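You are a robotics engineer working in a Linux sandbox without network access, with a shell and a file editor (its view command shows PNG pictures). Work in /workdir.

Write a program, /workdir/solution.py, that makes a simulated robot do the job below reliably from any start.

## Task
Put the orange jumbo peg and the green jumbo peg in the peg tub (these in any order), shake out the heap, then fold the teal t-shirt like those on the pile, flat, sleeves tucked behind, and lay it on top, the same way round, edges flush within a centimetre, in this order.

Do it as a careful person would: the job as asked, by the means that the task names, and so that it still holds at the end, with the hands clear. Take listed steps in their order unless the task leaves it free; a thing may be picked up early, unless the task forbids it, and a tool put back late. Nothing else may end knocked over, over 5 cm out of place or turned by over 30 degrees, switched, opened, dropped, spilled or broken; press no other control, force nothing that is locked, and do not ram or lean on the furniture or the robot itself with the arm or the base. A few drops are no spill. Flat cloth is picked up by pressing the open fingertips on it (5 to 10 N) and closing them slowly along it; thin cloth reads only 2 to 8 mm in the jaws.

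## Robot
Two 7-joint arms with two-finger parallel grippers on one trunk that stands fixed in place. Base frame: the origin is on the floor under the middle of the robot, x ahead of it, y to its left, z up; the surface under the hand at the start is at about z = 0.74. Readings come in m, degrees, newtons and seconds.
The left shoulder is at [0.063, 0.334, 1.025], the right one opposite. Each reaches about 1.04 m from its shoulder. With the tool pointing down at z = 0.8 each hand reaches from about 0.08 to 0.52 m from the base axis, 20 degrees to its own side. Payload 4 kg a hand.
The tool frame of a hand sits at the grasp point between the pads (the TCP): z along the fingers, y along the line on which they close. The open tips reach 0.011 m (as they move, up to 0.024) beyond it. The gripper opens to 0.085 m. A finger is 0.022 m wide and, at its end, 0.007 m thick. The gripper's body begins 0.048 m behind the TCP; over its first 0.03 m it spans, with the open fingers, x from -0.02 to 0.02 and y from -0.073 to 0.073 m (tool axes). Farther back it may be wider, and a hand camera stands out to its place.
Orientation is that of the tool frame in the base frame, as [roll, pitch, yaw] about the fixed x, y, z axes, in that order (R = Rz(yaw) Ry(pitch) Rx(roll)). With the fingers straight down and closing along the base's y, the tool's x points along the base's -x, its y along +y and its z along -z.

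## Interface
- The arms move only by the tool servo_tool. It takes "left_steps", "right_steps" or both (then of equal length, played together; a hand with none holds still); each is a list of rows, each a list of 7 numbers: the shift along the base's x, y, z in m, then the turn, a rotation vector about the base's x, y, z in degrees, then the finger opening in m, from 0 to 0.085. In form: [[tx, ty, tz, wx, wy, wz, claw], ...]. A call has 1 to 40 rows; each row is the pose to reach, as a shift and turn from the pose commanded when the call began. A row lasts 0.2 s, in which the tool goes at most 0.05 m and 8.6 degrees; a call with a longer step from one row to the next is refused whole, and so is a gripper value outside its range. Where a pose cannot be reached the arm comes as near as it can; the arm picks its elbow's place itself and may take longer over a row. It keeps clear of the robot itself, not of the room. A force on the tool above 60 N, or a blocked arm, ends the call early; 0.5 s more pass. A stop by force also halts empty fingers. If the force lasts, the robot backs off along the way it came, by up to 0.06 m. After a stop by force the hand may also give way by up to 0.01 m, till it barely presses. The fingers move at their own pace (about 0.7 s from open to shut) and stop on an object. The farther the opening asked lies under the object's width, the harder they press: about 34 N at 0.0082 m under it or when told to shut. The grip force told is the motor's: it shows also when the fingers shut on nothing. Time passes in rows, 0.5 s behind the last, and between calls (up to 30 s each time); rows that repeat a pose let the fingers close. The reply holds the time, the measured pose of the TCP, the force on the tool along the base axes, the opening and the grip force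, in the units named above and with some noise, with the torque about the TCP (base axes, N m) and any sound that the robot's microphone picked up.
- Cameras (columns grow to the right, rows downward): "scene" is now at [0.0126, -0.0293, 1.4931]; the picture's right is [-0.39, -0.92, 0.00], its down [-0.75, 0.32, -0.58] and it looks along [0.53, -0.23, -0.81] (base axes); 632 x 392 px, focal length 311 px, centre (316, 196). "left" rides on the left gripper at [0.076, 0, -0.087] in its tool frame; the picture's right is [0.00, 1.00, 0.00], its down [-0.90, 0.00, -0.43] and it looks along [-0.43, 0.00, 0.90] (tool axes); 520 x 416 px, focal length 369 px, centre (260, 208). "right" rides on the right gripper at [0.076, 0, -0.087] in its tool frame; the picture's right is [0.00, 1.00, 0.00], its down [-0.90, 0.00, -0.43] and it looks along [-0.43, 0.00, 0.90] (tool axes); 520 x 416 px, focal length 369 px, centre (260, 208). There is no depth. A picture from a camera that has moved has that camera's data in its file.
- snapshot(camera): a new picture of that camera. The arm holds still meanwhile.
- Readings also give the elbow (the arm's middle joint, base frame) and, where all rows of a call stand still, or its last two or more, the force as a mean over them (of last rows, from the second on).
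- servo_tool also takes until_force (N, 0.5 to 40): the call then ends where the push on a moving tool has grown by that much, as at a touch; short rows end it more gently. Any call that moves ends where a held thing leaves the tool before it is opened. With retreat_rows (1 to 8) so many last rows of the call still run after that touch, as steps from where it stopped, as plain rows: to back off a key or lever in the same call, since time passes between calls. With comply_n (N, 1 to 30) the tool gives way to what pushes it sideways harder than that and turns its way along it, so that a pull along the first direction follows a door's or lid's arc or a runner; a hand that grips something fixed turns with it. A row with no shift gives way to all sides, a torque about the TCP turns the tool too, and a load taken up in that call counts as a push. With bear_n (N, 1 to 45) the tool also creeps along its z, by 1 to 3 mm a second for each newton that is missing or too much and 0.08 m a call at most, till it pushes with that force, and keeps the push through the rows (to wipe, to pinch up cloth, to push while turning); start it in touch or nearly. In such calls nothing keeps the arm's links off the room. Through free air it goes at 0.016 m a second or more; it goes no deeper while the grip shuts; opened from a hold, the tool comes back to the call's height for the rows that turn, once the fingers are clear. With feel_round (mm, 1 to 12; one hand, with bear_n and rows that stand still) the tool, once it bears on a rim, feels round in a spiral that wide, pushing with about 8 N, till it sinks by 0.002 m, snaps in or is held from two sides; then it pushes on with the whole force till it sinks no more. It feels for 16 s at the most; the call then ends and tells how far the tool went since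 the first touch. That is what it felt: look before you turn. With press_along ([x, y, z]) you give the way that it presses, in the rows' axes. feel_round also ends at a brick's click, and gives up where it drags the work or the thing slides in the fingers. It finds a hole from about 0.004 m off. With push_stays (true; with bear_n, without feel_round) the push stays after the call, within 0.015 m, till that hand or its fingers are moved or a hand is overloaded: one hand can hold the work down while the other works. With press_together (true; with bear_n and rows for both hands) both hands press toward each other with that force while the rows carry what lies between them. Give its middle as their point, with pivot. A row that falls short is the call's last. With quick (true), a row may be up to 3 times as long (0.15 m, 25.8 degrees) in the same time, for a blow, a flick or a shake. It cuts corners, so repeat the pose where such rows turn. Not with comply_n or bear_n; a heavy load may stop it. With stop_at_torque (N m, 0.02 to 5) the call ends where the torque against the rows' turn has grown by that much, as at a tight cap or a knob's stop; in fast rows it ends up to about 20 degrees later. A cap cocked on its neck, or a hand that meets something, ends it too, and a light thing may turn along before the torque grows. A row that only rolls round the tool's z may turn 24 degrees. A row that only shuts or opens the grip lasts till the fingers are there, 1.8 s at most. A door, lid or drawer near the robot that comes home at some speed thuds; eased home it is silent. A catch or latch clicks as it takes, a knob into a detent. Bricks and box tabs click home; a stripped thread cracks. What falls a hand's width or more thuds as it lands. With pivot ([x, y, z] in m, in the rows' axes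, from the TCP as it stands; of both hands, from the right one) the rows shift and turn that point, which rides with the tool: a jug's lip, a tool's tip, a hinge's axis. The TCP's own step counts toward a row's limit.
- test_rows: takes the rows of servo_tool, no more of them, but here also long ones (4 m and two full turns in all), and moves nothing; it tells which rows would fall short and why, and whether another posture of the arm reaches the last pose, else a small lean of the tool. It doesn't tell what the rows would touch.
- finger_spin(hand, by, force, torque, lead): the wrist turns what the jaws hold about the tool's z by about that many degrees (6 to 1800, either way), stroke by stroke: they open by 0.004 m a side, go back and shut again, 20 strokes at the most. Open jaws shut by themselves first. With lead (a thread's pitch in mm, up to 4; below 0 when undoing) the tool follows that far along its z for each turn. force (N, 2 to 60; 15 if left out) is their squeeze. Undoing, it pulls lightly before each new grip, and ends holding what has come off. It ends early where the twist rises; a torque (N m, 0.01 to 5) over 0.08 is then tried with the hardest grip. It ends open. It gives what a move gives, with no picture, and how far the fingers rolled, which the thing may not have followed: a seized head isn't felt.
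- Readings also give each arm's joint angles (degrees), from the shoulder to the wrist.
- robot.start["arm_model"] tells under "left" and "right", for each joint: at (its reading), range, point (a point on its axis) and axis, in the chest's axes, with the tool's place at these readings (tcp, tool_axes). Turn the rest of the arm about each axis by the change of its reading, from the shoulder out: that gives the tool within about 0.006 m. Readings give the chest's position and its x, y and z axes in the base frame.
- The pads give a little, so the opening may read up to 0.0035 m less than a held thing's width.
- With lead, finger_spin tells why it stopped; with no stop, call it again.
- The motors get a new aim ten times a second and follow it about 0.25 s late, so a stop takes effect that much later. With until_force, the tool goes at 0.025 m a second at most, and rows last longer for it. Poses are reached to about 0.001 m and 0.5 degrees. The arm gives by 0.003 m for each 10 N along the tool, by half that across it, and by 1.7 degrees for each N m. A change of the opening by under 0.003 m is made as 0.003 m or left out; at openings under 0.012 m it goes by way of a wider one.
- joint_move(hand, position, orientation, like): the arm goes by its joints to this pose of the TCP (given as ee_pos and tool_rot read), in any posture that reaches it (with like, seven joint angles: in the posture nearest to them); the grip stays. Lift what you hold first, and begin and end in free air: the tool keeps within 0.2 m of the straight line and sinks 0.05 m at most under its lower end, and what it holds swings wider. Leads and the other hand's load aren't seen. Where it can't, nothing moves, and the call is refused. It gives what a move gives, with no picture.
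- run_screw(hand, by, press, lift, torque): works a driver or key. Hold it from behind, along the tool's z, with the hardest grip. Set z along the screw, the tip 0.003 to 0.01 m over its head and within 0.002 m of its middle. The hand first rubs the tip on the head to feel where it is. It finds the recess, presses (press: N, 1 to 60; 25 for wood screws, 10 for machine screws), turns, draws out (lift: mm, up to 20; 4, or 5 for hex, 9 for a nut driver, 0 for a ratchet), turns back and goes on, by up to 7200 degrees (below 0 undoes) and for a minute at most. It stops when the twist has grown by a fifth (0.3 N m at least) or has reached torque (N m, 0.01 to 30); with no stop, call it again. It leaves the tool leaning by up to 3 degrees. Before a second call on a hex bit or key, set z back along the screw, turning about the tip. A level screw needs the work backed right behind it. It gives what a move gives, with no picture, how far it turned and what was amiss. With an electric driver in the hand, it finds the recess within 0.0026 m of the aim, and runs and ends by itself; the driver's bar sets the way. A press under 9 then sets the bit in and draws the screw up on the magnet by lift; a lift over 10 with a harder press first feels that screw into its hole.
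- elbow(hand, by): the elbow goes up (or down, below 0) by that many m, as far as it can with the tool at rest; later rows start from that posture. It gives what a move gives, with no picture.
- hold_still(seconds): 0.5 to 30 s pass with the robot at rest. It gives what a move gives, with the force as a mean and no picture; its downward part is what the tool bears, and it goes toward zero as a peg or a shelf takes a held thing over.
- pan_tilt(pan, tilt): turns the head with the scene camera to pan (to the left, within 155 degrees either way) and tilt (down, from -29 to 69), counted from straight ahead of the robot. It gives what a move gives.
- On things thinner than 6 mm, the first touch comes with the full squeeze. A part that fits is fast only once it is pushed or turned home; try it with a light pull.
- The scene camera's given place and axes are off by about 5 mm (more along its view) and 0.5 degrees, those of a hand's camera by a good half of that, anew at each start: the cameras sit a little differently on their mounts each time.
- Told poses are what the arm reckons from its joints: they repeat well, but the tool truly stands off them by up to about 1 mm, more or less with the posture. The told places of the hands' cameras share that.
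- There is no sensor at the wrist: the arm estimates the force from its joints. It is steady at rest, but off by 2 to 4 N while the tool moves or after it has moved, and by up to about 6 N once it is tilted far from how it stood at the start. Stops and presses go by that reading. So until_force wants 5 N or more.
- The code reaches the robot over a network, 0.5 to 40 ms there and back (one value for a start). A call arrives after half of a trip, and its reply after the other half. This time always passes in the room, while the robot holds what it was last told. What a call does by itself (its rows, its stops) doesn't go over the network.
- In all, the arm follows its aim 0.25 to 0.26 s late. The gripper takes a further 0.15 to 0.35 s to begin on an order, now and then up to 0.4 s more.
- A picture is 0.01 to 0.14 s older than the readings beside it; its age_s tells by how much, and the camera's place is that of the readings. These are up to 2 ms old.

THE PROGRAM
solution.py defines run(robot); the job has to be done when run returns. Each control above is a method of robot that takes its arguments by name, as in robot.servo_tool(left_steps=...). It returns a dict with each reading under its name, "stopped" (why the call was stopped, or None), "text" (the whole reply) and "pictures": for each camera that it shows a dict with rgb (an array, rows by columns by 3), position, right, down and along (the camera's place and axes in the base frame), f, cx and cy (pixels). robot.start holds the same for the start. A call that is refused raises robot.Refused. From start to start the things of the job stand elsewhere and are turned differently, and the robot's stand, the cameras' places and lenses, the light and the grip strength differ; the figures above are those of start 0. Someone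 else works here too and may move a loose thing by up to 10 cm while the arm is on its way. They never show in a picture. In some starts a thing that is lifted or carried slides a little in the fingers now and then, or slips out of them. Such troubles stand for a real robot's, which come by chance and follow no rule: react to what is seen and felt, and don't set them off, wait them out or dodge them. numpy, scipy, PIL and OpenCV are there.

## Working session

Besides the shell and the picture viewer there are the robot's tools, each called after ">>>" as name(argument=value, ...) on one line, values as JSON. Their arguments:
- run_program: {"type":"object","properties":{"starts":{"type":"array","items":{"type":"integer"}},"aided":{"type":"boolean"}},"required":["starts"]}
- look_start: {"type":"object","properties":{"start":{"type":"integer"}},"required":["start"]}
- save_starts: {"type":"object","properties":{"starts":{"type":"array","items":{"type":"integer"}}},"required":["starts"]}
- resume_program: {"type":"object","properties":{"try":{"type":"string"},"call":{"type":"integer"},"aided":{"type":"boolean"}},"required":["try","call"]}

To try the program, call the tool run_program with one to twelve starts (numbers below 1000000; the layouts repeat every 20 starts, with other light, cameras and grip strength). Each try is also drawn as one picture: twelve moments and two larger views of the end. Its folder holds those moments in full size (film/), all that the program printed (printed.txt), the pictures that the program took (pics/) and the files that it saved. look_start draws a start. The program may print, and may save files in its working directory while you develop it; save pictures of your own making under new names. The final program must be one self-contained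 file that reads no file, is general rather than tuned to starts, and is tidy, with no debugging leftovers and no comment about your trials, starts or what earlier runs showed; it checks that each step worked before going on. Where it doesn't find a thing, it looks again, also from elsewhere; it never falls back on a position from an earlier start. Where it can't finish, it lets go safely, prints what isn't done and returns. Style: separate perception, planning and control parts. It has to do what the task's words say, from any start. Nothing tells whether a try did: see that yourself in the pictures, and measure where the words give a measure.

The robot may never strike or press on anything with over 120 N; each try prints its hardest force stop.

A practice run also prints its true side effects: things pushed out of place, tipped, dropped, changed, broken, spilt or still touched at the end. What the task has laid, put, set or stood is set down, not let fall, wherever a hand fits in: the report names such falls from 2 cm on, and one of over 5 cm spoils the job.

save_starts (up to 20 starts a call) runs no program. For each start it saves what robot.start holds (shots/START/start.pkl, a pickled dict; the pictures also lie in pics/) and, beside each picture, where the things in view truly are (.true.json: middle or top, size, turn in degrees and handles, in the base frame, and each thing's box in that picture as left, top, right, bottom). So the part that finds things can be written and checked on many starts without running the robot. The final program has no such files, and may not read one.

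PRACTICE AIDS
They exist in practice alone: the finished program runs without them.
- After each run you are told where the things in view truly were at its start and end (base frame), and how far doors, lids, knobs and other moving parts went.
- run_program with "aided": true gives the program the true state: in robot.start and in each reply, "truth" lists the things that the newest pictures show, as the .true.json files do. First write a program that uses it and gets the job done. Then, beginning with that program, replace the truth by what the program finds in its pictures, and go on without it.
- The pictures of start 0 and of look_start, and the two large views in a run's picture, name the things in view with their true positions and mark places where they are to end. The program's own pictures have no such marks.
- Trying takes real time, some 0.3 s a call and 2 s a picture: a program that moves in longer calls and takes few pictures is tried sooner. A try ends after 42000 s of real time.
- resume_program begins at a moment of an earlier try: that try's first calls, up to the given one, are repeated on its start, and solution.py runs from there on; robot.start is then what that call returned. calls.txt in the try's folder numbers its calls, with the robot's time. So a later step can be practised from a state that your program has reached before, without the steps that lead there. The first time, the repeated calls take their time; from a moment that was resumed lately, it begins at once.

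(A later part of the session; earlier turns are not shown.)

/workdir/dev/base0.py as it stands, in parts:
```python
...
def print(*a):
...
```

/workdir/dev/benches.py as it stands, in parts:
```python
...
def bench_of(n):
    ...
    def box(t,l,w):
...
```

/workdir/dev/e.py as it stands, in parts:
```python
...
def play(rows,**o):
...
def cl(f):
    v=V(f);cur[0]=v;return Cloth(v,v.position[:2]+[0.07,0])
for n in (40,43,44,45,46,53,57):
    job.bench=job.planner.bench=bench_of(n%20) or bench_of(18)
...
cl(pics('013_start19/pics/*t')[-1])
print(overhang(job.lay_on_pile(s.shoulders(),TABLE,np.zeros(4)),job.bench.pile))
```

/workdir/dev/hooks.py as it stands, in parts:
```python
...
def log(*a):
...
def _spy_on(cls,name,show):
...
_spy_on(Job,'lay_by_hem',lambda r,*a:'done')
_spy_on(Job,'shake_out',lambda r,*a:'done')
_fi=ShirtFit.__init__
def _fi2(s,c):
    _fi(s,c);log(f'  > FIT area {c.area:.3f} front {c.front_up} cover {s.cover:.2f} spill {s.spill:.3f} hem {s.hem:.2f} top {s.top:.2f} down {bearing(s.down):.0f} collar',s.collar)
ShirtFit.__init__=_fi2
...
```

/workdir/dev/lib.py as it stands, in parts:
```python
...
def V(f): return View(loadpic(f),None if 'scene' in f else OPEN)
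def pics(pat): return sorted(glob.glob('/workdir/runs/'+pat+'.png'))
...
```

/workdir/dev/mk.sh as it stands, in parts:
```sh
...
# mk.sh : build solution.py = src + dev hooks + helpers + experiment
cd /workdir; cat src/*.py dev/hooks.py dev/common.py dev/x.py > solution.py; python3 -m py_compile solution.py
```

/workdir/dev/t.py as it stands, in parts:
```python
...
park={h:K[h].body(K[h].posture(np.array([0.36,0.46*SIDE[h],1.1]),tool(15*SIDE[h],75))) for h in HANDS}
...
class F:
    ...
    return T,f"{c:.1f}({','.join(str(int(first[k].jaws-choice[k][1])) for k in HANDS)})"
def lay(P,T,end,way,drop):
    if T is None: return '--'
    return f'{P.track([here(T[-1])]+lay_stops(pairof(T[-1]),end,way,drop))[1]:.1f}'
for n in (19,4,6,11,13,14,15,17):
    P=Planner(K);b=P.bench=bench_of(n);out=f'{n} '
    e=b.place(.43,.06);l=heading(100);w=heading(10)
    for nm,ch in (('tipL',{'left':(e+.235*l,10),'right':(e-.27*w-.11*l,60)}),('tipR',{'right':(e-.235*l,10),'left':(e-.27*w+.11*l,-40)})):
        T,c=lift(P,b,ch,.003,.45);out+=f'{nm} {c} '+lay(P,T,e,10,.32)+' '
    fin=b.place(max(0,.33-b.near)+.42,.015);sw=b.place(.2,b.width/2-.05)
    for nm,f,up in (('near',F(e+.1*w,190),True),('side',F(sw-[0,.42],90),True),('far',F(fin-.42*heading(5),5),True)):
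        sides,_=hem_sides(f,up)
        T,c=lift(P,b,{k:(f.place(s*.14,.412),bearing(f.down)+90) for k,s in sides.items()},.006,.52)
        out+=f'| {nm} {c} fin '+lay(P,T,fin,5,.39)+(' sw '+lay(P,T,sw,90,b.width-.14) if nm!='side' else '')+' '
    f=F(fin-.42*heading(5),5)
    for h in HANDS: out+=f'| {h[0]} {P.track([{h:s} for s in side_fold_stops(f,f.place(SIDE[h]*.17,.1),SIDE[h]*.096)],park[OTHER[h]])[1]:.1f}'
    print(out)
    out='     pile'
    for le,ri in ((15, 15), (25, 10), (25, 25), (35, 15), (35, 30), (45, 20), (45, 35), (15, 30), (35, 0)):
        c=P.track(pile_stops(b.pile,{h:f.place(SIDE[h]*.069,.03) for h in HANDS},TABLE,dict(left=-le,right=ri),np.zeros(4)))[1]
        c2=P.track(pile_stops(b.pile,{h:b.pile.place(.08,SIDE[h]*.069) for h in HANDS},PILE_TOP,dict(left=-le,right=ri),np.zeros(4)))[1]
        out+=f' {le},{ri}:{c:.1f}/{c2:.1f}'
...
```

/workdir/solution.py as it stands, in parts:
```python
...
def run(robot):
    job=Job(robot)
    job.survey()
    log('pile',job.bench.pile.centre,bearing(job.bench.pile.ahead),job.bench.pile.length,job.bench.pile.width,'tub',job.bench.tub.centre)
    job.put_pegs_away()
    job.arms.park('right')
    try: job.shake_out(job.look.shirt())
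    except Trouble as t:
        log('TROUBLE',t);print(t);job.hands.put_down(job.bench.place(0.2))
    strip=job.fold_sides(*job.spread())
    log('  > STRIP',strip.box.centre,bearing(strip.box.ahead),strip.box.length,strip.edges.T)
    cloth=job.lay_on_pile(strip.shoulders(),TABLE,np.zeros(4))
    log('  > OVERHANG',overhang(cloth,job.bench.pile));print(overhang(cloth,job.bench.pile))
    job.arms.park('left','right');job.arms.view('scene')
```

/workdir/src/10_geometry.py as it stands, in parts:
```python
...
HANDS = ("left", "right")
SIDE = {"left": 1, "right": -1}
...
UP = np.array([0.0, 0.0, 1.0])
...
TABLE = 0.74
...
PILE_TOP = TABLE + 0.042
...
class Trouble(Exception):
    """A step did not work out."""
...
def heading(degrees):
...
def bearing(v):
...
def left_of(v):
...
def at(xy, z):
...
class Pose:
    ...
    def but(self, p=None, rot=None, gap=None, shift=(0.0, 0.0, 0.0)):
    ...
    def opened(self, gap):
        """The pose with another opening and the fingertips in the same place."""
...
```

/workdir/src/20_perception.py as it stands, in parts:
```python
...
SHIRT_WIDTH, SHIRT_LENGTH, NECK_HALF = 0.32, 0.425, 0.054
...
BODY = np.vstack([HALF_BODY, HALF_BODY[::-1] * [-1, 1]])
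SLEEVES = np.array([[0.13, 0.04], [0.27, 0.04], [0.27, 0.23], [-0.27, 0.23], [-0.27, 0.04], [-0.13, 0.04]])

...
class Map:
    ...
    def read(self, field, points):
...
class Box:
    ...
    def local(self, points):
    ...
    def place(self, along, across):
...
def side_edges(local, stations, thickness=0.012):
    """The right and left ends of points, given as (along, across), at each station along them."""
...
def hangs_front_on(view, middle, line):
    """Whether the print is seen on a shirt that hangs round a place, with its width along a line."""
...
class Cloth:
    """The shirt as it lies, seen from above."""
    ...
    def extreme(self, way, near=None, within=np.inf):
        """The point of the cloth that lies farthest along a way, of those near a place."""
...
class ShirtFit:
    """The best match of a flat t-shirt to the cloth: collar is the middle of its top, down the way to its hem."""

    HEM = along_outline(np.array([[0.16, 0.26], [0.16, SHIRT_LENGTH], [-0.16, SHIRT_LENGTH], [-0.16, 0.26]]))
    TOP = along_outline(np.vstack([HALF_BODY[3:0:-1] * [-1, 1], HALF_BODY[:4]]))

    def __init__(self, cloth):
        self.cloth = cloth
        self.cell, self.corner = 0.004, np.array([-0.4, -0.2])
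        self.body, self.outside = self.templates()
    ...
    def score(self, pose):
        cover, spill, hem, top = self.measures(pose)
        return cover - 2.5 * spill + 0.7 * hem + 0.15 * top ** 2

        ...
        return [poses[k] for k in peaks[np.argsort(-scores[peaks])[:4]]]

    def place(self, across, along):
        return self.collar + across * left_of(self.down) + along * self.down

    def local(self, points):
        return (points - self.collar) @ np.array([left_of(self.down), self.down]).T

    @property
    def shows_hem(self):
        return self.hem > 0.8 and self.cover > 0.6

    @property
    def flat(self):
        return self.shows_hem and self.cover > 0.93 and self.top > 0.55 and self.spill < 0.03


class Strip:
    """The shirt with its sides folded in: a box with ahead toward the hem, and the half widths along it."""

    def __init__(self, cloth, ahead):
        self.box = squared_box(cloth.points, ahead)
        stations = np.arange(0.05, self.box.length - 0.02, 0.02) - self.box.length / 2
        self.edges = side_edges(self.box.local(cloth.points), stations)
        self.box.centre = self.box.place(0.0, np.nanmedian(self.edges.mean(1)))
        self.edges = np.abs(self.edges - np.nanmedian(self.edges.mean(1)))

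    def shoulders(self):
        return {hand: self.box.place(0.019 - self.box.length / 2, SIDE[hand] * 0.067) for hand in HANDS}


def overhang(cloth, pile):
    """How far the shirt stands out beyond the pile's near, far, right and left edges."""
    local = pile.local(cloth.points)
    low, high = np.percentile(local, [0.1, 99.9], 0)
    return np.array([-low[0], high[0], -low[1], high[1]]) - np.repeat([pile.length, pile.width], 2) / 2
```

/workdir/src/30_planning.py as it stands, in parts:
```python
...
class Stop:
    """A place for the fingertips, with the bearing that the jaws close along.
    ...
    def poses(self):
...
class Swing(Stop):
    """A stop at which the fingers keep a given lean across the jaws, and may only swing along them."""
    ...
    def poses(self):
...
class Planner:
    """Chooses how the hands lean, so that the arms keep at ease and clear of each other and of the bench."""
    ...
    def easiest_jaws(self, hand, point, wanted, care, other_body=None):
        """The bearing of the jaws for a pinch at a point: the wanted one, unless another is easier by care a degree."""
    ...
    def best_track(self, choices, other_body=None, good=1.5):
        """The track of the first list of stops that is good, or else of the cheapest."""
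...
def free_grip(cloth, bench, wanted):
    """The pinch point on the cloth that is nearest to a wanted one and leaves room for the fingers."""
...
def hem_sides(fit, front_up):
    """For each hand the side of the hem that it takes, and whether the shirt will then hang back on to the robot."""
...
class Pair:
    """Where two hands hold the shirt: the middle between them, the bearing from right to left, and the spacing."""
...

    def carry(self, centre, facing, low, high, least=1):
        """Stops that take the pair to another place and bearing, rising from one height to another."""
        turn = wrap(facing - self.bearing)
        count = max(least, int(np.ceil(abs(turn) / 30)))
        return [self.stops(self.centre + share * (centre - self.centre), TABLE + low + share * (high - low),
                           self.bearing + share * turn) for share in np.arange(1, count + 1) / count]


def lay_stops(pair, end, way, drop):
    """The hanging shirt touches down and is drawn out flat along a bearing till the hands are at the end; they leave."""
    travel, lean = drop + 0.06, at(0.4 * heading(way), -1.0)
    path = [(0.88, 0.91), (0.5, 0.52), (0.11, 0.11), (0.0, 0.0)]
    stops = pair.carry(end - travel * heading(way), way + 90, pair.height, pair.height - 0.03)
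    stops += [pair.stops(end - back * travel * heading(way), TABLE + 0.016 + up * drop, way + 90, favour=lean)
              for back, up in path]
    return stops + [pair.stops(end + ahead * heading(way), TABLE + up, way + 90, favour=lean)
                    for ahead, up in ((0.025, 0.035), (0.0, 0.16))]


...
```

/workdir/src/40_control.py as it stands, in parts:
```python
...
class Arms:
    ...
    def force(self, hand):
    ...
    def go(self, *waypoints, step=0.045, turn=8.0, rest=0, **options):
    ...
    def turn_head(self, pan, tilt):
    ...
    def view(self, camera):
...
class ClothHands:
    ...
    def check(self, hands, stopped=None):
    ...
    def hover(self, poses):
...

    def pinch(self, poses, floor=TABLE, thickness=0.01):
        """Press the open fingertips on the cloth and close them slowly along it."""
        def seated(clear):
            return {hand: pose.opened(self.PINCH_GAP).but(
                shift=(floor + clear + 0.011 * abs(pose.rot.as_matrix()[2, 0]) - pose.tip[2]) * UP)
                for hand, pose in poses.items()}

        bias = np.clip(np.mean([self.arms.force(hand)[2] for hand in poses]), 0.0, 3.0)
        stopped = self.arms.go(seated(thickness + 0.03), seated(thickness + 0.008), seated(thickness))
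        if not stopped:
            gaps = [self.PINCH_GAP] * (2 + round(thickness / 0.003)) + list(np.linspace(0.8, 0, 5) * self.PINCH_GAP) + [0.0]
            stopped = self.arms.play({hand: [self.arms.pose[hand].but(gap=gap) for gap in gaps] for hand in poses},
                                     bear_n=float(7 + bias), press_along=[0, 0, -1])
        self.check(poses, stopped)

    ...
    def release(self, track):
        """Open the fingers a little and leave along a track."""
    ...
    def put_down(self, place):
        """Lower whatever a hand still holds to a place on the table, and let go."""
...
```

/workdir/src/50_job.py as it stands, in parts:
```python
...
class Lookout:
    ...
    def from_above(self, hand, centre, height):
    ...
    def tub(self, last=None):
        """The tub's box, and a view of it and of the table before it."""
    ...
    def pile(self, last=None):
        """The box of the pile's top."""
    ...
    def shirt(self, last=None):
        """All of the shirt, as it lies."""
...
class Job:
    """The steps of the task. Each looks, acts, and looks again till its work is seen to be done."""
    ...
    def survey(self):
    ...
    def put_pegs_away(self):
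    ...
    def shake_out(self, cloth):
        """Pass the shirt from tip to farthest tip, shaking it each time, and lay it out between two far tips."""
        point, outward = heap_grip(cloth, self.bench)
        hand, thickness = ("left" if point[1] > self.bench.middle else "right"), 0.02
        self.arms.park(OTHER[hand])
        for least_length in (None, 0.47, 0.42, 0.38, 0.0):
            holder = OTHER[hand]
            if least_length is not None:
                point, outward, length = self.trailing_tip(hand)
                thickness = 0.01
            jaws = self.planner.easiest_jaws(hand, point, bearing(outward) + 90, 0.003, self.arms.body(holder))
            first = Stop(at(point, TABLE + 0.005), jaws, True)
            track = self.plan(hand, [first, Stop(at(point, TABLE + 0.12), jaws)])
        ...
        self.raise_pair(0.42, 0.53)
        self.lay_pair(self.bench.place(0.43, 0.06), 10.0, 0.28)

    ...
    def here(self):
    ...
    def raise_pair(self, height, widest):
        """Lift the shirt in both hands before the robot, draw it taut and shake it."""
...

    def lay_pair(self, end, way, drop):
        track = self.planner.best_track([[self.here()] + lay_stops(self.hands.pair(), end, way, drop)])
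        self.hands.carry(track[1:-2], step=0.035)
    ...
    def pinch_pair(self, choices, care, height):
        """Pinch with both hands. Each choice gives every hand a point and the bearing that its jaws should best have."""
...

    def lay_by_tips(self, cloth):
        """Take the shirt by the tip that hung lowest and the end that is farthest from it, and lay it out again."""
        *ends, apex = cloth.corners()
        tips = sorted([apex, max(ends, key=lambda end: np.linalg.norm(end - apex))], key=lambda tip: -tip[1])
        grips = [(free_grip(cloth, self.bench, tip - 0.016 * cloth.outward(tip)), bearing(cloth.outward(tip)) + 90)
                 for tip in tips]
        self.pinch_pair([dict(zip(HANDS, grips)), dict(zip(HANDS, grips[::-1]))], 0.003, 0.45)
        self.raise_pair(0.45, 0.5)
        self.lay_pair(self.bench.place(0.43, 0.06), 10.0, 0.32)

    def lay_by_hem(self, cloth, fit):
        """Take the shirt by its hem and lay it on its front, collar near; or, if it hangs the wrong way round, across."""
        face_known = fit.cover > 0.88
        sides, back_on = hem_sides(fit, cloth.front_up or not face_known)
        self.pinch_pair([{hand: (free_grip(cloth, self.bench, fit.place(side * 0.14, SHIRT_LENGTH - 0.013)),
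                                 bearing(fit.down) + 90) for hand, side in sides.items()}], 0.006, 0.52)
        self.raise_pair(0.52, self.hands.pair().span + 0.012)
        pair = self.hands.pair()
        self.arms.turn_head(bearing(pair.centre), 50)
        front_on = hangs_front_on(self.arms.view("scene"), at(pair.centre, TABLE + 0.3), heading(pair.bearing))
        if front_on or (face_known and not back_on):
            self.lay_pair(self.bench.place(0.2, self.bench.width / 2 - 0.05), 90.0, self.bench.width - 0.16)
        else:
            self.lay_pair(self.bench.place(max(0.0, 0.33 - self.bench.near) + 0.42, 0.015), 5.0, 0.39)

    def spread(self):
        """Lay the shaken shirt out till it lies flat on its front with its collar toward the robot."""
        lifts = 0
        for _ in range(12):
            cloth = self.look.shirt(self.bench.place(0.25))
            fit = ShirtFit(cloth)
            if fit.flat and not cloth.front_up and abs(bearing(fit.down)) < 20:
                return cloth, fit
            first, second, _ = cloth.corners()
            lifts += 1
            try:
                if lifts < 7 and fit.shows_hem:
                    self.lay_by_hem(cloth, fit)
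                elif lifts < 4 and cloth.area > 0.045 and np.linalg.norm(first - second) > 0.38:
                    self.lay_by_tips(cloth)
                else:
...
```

```bash
cd /workdir; python3 - <<'E'
def sub(f,a,b,n=1):
    s=open(f).read();assert s.count(a)>=1,(f,a);open(f,'w').write(s.replace(a,b,n))
def cut(f,a,b,new):
    s=open(f).read();i=s.index(a);j=s.index(b,i) if b else len(s);open(f,'w').write(s[:i]+new+s[j:])
P='src/20_perception.py';L='src/30_planning.py';J='src/50_job.py'
sub(P,'cover - 2.5 * spill','cover - 5 * spill')
sub(P,'[0.27, 0.23], [-0.27, 0.23]','[0.27, 0.27], [-0.27, 0.27]')
sub(P,'''    """The best match of a flat t-shirt to the cloth: collar is the middle of its top, down the way to its hem."""''',
'''    """The best match of a flat t-shirt to the cloth, laid on from the hem.

    collar is the middle of its top and down the way to its hem. neck is where the top is seen to be: that is
    nearer to the hem by turn_up, if the hem is turned up.
    """''')
cut(P,'    @property\n    def shows_hem','class Strip','''    @property
    def shows_hem(self):
        return self.hem > 0.78 and self.cover > 0.6 and self.spill < 0.025

    @property
    def shows_top(self):
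        return self.hem > 0.72 and self.top > 0.55 and self.turn_up < 0.09

    @property
    def flat(self):
        return self.shows_hem and self.shows_top and self.cover > 0.93 and self.turn_up < 0.013


''')
sub(P,'''def overhang(cloth, pile):''','''def shoulders_on_pile(cloth, pile):
    """Pinch points at the edge of the folded shirt's shoulders; the print tells its top layer from the hem below."""
    print_along, print_across = pile.local(cloth.emblem)
    across = {hand: print_across + SIDE[hand] * 0.064 for hand in HANDS}
    ends = side_edges(pile.local(cloth.points)[:, ::-1], list(across.values()), 0.016)[:, 1]
    return {hand: pile.place(np.fmin(end, print_along + 0.13) - 0.004, across[hand]) for hand, end in zip(HANDS, ends)}


def overhang(cloth, pile):''')

cut(L,'def lay_stops',None,'''def lay_stops(pair, end, way, facing, drop):
    """The hanging shirt touches down and is drawn out flat along a bearing till the hands are at the end; they leave."""
    travel, lean = drop + 0.06, at(0.4 * heading(way), -1.0)
    path = [(0.88, 0.91), (0.5, 0.52), (0.11, 0.11), (0.0, 0.0)]
    stops = pair.carry(end - travel * heading(way), facing, pair.height, pair.height - 0.03)
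    stops += [pair.stops(end - back * travel * heading(way), TABLE + 0.016 + up * drop, facing, favour=lean)
              for back, up in path]
    return stops + [pair.stops(end + ahead * heading(way), TABLE + up, facing, favour=lean)
                    for ahead, up in ((0.025, 0.035), (0.0, 0.16))]


def side_fold_stops(fit, grip, jaws, crease):
    """A pinch at the shirt's side goes over to its mirror place behind a crease, and wipes the edge flat as it leaves."""
    across, along = fit.local(grip)
    radius, inward = abs(across - crease), -np.sign(crease) * left_of(fit.down)
    path = [(-radius * np.cos(a), 0.012 + 0.75 * radius * np.sin(a), -10 * a) for a in np.radians([45, 90, 135, 165, 180])]
    path += [(radius + 0.03, 0.018, -30), (radius + 0.035, 0.11, -15)]
    return [Stop(at(grip, TABLE + 0.005), jaws, True)] + [
        Stop(at(fit.place(crease, along) + by * inward, TABLE + up), jaws,
             favour=at(np.tan(np.radians(swing)) * inward, -1.0)) for by, up, swing in path]


# Paths of the fingertips as (along the pile from its middle, height above its top, swing of the fingers):
# the folded strip's lower half is drawn onto the pile, and the upper half goes over it.
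FROM_TABLE = ([(0.08, 0.44, 0), (0.075, 0.385, 0), (0.0, 0.35, 0), (-0.105, 0.295, 0), (-0.115, 0.235, 0)],
              [(-0.075, 0.195, -15), (-0.015, 0.145, -30), (0.04, 0.075, -38), (0.063, 0.028, -38),
               (0.115, 0.03, -38), (0.12, 0.13, -15)])
FROM_PILE = ([(0.08, 0.45, 0), (0.075, 0.4, 0), (0.0, 0.365, 0), (-0.105, 0.31, 0), (-0.115, 0.25, 0)],
             [(-0.07, 0.21, 0), (0.0, 0.16, 0), (0.065, 0.08, 0), (0.097, 0.022, 0),
              (0.125, 0.028, 0), (0.13, 0.13, 0)])


def pile_stops(pile, grips, floor, leans, amend):
    """The strip is lifted by its shoulders and folded in half onto the pile.

    amend shifts the hem along and across the pile, and then the collar likewise.
    """
    pair = Pair({hand: at(grips[hand], floor) for hand in HANDS}, dict.fromkeys(HANDS, 0.0))

    def stop(centre, z, facing, best=0, swings=(-45, -30, -15, 0, 15, 30, 45)):
        return {hand: Swing(at(centre + SIDE[hand] * pair.span / 2 * heading(facing), z), facing - 90, leans[hand],
                            swings, best) for hand in HANDS}

    if floor < PILE_TOP:
        paths, lift = FROM_TABLE, [(0.025, 0.08), (0.125, 0.28), (0.165, 0.47)]
    else:
        paths, lift = FROM_PILE, [(-0.04, 0.1), (-0.09, 0.22), (-0.06, 0.36)]
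    stops = [stop(pair.centre, floor + 0.005, pair.bearing, swings=())]
    stops += [stop(pair.centre + by * heading(pair.bearing - 90), floor + up, pair.bearing) for by, up in lift]
    for path, (ahead, aside) in zip(paths, (amend[:2], amend[2:])):
        stops += [stop(pile.place(along + ahead, aside), PILE_TOP + up, bearing(pile.left), swing)
                  for along, up, swing in path]
    return stops

''')
sub(J,'self.lay_pair(self.bench.place(0.43, 0.06), 10.0, 0.28)','self.lay_pair(self.bench.place(0.43, 0.06), 10.0, 100.0, 0.28)')
sub(J,'''    def lay_pair(self, end, way, drop):
        track = self.planner.best_track([[self.here()] + lay_stops(self.hands.pair(), end, way, drop)])''','''    def lay_pair(self, end, way, facing, drop):
        track = self.planner.best_track([[self.here()] + lay_stops(self.hands.pair(), end, way, facing, drop)])''')
cut(J,'    def lay_by_tips',None,'''    def lay_by_tips(self, cloth):
        """Take the shirt by the tip that hung lowest and the far tip that is farthest from it, and lay it out again."""
        lowest = cloth.extreme(heading(190))
        farthest = max((cloth.extreme(heading(way)) for way in (65, -45)), key=lambda tip: np.linalg.norm(tip - lowest))
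        grips = [(free_grip(cloth, self.bench, tip - 0.016 * cloth.outward(tip)), bearing(cloth.outward(tip)) + 90)
                 for tip in sorted([lowest, farthest], key=lambda tip: -tip[1])]
        self.pinch_pair([dict(zip(HANDS, grips)), dict(zip(HANDS, grips[::-1]))], 0.003, 0.45)
        self.raise_pair(0.45, 0.5)
        self.lay_pair(self.bench.place(0.43, 0.06), 10.0, 100.0, 0.32)

    def folding_place(self, along):
        """A place on the middle line of the shirt as it is to lie for folding."""
        return self.bench.place(max(0.0, 0.33 - self.bench.near), -0.02) + along * heading(5)

    def lay_by_hem(self, cloth, fit):
        """Take the shirt by its hem and lay it on its front: collar near, or else a quarter turn short of that."""
        sides, back_on = hem_sides(fit, cloth.front_up)
        self.pinch_pair([{hand: (free_grip(cloth, self.bench, fit.place(side * 0.14, SHIRT_LENGTH - 0.013)),
                                 bearing(fit.down) + 90) for hand, side in sides.items()}], 0.006, 0.52)
        self.raise_pair(0.52, self.hands.pair().span + 0.012)
        pair = self.hands.pair()
        self.arms.turn_head(bearing(pair.centre), 50)
        if (hangs_front_on(self.arms.view("scene"), at(pair.centre, TABLE + 0.3), heading(pair.bearing))
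                or (cloth.front_up and not back_on)):
            self.lay_pair(self.bench.place(0.2, self.bench.width / 2 - 0.05), 90.0, 0.0, self.bench.width - 0.16)
        else:
            self.lay_pair(self.folding_place(0.42), 5.0, 95.0, 0.39)

    def lay_by_shoulders(self, cloth, fit):
        """Take the shirt by its shoulders, so that a turned-up hem falls out, and lay it down as it was."""
        self.pinch_pair([{hand: (free_grip(cloth, self.bench, fit.neck + SIDE[hand] * 0.125 * left_of(fit.down)
                                           + 0.06 * fit.down), bearing(fit.down) + 90) for hand in HANDS}], 0.006, 0.48)
        self.raise_pair(0.48, self.hands.pair().span + 0.008)
        self.lay_pair(self.folding_place(0.065), 185.0, 95.0, 0.34)

    def spread(self):
        """Lay the shaken shirt out till it lies flat on its front with its collar toward the robot."""
        lifts = 0
        for _ in range(9):
            cloth = self.look.shirt(self.bench.place(0.25))
            fit = ShirtFit(cloth)
            in_line = not cloth.front_up and abs(bearing(fit.down)) < 20
            if in_line and fit.flat:
                return cloth, fit
            lifts += 1
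            try:
                if lifts < 8 and in_line and fit.shows_top and fit.turn_up > 0.013:
                    self.lay_by_shoulders(cloth, fit)
                elif lifts < 7 and fit.shows_hem:
                    self.lay_by_hem(cloth, fit)
                elif lifts < 4 and cloth.area > 0.045 and np.ptp(cloth.points @ heading(100)) > 0.36:
                    self.lay_by_tips(cloth)
                else:
                    lifts = 0
                    self.shake_out(cloth)
            except Trouble as trouble:
                print(f"spreading the shirt: {trouble}")
                self.hands.put_down(self.bench.place(0.2))
        raise Trouble("the shirt doesn't come to lie flat")

    def fold_side(self, cloth, fit, side):
        """Fold one side onto the shirt's back, by the sleeve and the hem's corner."""
        outward = side * left_of(fit.down)
        sleeve = cloth.extreme(outward, fit.place(side * 0.2, 0.12), 0.09) - 0.02 * outward
        corner = cloth.extreme(outward, fit.place(side * 0.16, SHIRT_LENGTH - 0.035), 0.02) - 0.014 * outward
        grips = [free_grip(cloth, self.bench, point) for point in (sleeve, corner)]

        def stops(hands):
            paths = [side_fold_stops(fit, grip, self.planner.easiest_jaws(hand, grip, bearing(outward), 0.006),
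                                     side * 0.103) for hand, grip in zip(hands, grips)]
            return [dict(zip(hands, both)) for both in zip(*paths)]

        track = self.planner.best_track(map(stops, (HANDS, HANDS[::-1])), good=0.0)
        self.arms.park(*HANDS)
        self.hands.hover(track[0])
        self.hands.pinch(track[0], thickness=0.016)
        self.hands.carry(track[1:-2], step=0.025)
        self.hands.release(track[-2:])
        self.arms.park(*HANDS)

    def fold_sides(self, cloth, fit):
        for side in (1, -1):
            self.fold_side(cloth, fit, side)
            cloth = self.look.shirt(fit.place(0.0, 0.21))
        return Strip(cloth, fit.down)

    def lay_on_pile(self, grips, floor, amend):
        leans = [{"left": -left, "right": right} for left, right in ((15, 28), (25, 28), (35, 32), (45, 36), (35, 45))]
        track = self.planner.best_track(pile_stops(self.bench.pile, grips, floor, lean, amend) for lean in leans)
        self.arms.park(*HANDS)
        self.hands.hover(track[0])
        if floor < PILE_TOP:
            self.hands.pinch(track[0])
        else:
            self.hands.pinch(track[0], floor, 0.022, 0.034)
        self.hands.carry(track[1:5], rest=3)
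        self.hands.carry(track[5:-2], step=0.025)
        self.hands.release(track[-2:])
        self.arms.park("right")
        return Cloth(self.look.from_above("left", self.bench.pile.centre, 0.42), self.bench.pile.centre, PILE_TOP + 0.008, 0.25)

''')
C='src/40_control.py'
cut(C,'    def pinch(','    def carry','''    def pinch(self, poses, floor=TABLE, thickness=0.01, gap=PINCH_GAP):
        """Press the open fingertips on the cloth and close them slowly along it."""
        def seated(clear):
            return {hand: pose.opened(gap).but(
                shift=(floor + clear + 0.011 * abs(pose.rot.as_matrix()[2, 0]) - pose.tip[2]) * UP)
                for hand, pose in poses.items()}

        bias = np.clip(np.mean([self.arms.force(hand)[2] for hand in poses]), 0.0, 3.0)
        stopped = self.arms.go(seated(thickness + 0.03), seated(thickness + 0.008), seated(thickness))
        if not stopped:
            shares = [1.0] * (2 + round(thickness / 0.003)) + [0.8, 0.6, 0.4, 0.2, 0.0, 0.0]
            stopped = self.arms.play({hand: [self.arms.pose[hand].but(gap=share * gap) for share in shares]
                                      for hand in poses}, bear_n=float(7 + bias), press_along=[0, 0, -1])
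        self.check(poses, stopped)

''')
H='dev/hooks.py'
sub(H,"top {s.top:.2f} down","top {s.top:.2f} up {s.turn_up:.3f} down")
sub(H,"_spy_on(Job,'shake_out'","_spy_on(Job,'lay_by_shoulders',lambda r,*a:'done')\n_spy_on(Job,'shake_out'")
E
cat > dev/x.py <<'E'
@dev
def run(robot):
    job=Job(robot)
    job.survey()
    log('pile',job.bench.pile.centre,bearing(job.bench.pile.ahead),job.bench.pile.length,job.bench.pile.width,'tub',job.bench.tub.centre)
    job.put_pegs_away()
    job.arms.park('right')
    try: job.shake_out(job.look.shirt())
    except Trouble as t:
        log('TROUBLE',t);print(t);job.hands.put_down(job.bench.place(0.2))
    strip=job.fold_sides(*job.spread())
    log('  > STRIP',strip.box.centre,bearing(strip.box.ahead),strip.box.length,'\n  > STRIP'.join(str((e*1000).round().astype(int)) for e in strip.edges.T))
    grips,floor=strip.shoulders(),TABLE
    for k in range(2):
        cloth=job.lay_on_pile(grips,floor,np.zeros(4))
        log('  > OVERHANG',overhang(cloth,job.bench.pile),'print',job.bench.pile.local(cloth.emblem))
        grips,floor=shoulders_on_pile(cloth,job.bench.pile),PILE_TOP
    job.arms.park('left','right');job.arms.view('scene')
E
bash dev/mk.sh; cd dev; python3 fits.py 017 | grep -E "^(62|64|71|74)"; python3 - <<'E'
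s=open('e.py').read()
s=s.replace("print(overhang(job.lay_on_pile(s.shoulders(),TABLE,np.zeros(4)),job.bench.pile))","""c=job.lay_on_pile(s.shoulders(),TABLE,np.zeros(4));print(overhang(c,job.bench.pile),shoulders_on_pile(c,job.bench.pile));job.lay_on_pile(shoulders_on_pile(c,job.bench.pile),PILE_TOP,np.zeros(4))
for n,p in ((71,180),(62,169),(75,147),(60,171)):
    job.bench=job.planner.bench=bench_of(n%20);c=cl(pics(f'017_start{n}/pics/{p}*')[0]);job.lay_by_shoulders(c,ShirtFit(c))
for n,p in ((60,211),(73,171)):
    job.bench=job.planner.bench=bench_of(n%20);c=cl(pics(f'017_start{n}/pics/{p}*')[0]);job.fold_sides(c,ShirtFit(c))
for n in (61,79,64):
    f=[f for f in pics(f'017_start{n}/pics/*scene')][-1];b=bench_of(n%20)
    print(n,[hangs_front_on(V(f),at(b.place(.17),1.04),heading(90)) for f in pics(f'017_start{n}/pics/*scene')])""")
open('e.py','w').write(s)
s=open('t.py').read().split('for n in')[0].replace('def lay(P,T,end,way,drop)','def lay(P,T,end,way,fc,drop)').replace('end,way,drop))','end,way,fc,drop))')
s+='''for n in (19,4,6,11,13,14,15,17):
    P=Planner(K);b=P.bench=bench_of(n);out=f'{n} '
    e=b.place(.43,.06);w=heading(10)
    fp=lambda a:b.place(max(0,.33-b.near),-.02)+a*heading(5);fin=fp(.42);sw=b.place(.2,b.width/2-.05)
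    for nm,f,up in (('near',F(e+.1*w,190),False),('side',F(sw-[0,.42],90),False),('far',F(fp(0),5),True)):
        sides,_=hem_sides(f,up)
        T,c=lift(P,b,{k:(f.place(s*.14,.412),bearing(f.down)+90) for k,s in sides.items()},.006,.52)
        out+=f'| {nm} {c} fin '+lay(P,T,fin,5,95,.39)+(' sw '+lay(P,T,sw,90,0,b.width-.16) if nm!='side' else '')+' '
    f=F(fp(0),5)
    T,c=lift(P,b,{k:(f.place(SIDE[k]*.125,.1),95) for k in HANDS},.006,.48);out+=f'| sh {c} '+lay(P,T,fp(.065),185,95,.34)
    out+=' | pile'
    for le,ri in ((15, 28), (25, 28), (35, 32), (45, 36)):
        c=P.track(pile_stops(b.pile,{h:f.place(SIDE[h]*.069,.02) for h in HANDS},TABLE,dict(left=-le,right=ri),np.zeros(4)))[1]
        c2=P.track(pile_stops(b.pile,{h:b.pile.place(.1,SIDE[h]*.064) for h in HANDS},PILE_TOP,dict(left=-le,right=ri),np.zeros(4)))[1]
        out+=f' {c:.1f}/{c2:.1f}'
    print(out)
'''
open('t.py','w').write(s)
E
python3 e.py | tail -6; python3 t.py
```

```text
62 |105  c60 s10 h63 t38 u158 d-173 |126  c74 s 3 h96 t38 u107 d-177 |149F c85 s 3 h90 t83 u 47 d  92 |169  c79 s 5 h92 t70 u 80 d   5 |209  c59 s 9 h63 t52 u150 d-163 |228  c77 s 3 h94 t39 u 94 d-172
64 |105  c54 s 8 h73 t74 u183 d 145 |129  c80 s 6 h73 t34 u 58 d  97 |154  c60 s 6 h59 t37 u139 d-164 |176  c73 s 3 h84 t37 u 99 d-165 |218  c70 s27 h62 t37 u 20 d 126 |240  c74 s 3 h86 t36 u 99 d-169
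71 |116  c61 s15 h62 t36 u 60 d 118 |136  c76 s 3 h93 t37 u 99 d-174 |159F c81 s 1 h93 t66 u 69 d  90 |180  c80 s 7 h90 t75 u 74 d   5 |199  c80 s 6 h88 t71 u 72 d   6 |217  c82 s 6 h91 t68 u 66 d   7
74 |105  c66 s 9 h64 t30 u 32 d -79 |127  c70 s12 h63 t29 u 63 d -96 |149  c66 s21 h65 t31 u 36 d -79 |169  c67 s10 h60 t41 u 41 d -91 |208  c58 s 6 h62 t37 u157 d-161 |227  c73 s 3 h84 t38 u102 d-166
[ 0.599 -0.157] 0.440374612120351 [[0.081 0.086 0.086 0.089 0.089 0.092 0.094 0.097 0.097 0.098 0.097 0.097 0.096 0.096 0.095 0.093 0.09  0.088 0.087]
 [0.085 0.087 0.09  0.09  0.089 0.089 0.09  0.092 0.091 0.092 0.092 0.093 0.094 0.094 0.095 0.095 0.094 0.096 0.097]] {'left': array([ 0.396, -0.095]), 'right': array([ 0.4  , -0.229])}
[-0.04   0.033 -0.008 -0.001] {'left': array([0.451, 0.255]), 'right': array([0.455, 0.127])}
61 [False, False, False, False, True, True, True, True, False, False, False, False]
79 [False, False, False, False, True, True, False, True, False, False, False, False, False]
64 [False, False, False, False, False, False, False, False, False]
[[-175.0, 175.0], [-126.0, 126.0], [-175.0, 175.0], [2.0, 145.0], [-175.0, 175.0], [-117.0, 117.0], [-175.0, 175.0]]
19 | near 0.7(0,0) fin 0.5 sw 1.5 | side 1.6(0,0) fin 0.6 | far 0.8(0,0) fin 0.5 sw 1.5 | sh 0.6(0,0) 1.1 | pile 0.8/0.8 0.8/0.8 0.8/0.9 0.8/0.9
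4 | near 0.7(0,0) fin 0.6 sw 1.5 | side 1.7(0,-15) fin 0.7 | far 0.7(0,0) fin 0.6 sw 1.5 | sh 0.3(0,0) 1.2 | pile 0.9/0.8 0.9/0.9 1.2/0.8 1.4/0.8
6 | near 0.7(0,0) fin 0.5 sw 1.8 | side 1.7(0,0) fin 0.6 | far 0.8(0,0) fin 0.5 sw 1.8 | sh 0.6(0,0) 1.4 | pile 0.8/0.8 0.8/0.8 0.8/0.8 0.8/0.9
11 | near 0.7(0,0) fin 0.6 sw 1.5 | side 1.8(0,-45) fin 0.7 | far 0.9(0,0) fin 0.6 sw 1.6 | sh 0.4(0,0) 1.4 | pile 1.0/1.0 1.0/1.0 1.0/0.8 1.1/0.7
13 | near 0.7(0,0) fin 0.5 sw 1.9 | side 2.0(0,-45) fin 0.7 | far 1.3(0,0) fin 0.6 sw 1.9 | sh 0.7(0,0) 1.6 | pile 1.2/inf 1.2/inf 1.2/inf 1.0/inf
14 | near 0.9(0,0) fin 0.7 sw inf | side 1.9(0,-30) fin 0.8 | far 1.2(-15,0) fin 0.7 sw inf | sh 0.5(0,0) 1.7 | pile 1.0/0.8 0.9/0.7 0.9/0.8 0.8/0.8
15 | near 0.7(0,0) fin 0.6 sw 1.7 | side 1.9(0,-30) fin 0.7 | far 0.9(-15,0) fin 0.7 sw 1.8 | sh 0.7(0,0) 1.5 | pile 1.1/0.9 1.0/0.9 1.1/1.0 1.1/1.0
17 | near 0.7(0,0) fin 0.6 sw inf | side 1.7(0,0) fin 0.5 | far 0.9(-30,0) fin 0.6 sw inf | sh 0.5(0,0) 1.3 | pile 0.8/0.8 0.8/0.7 0.8/0.7 0.7/0.7
```

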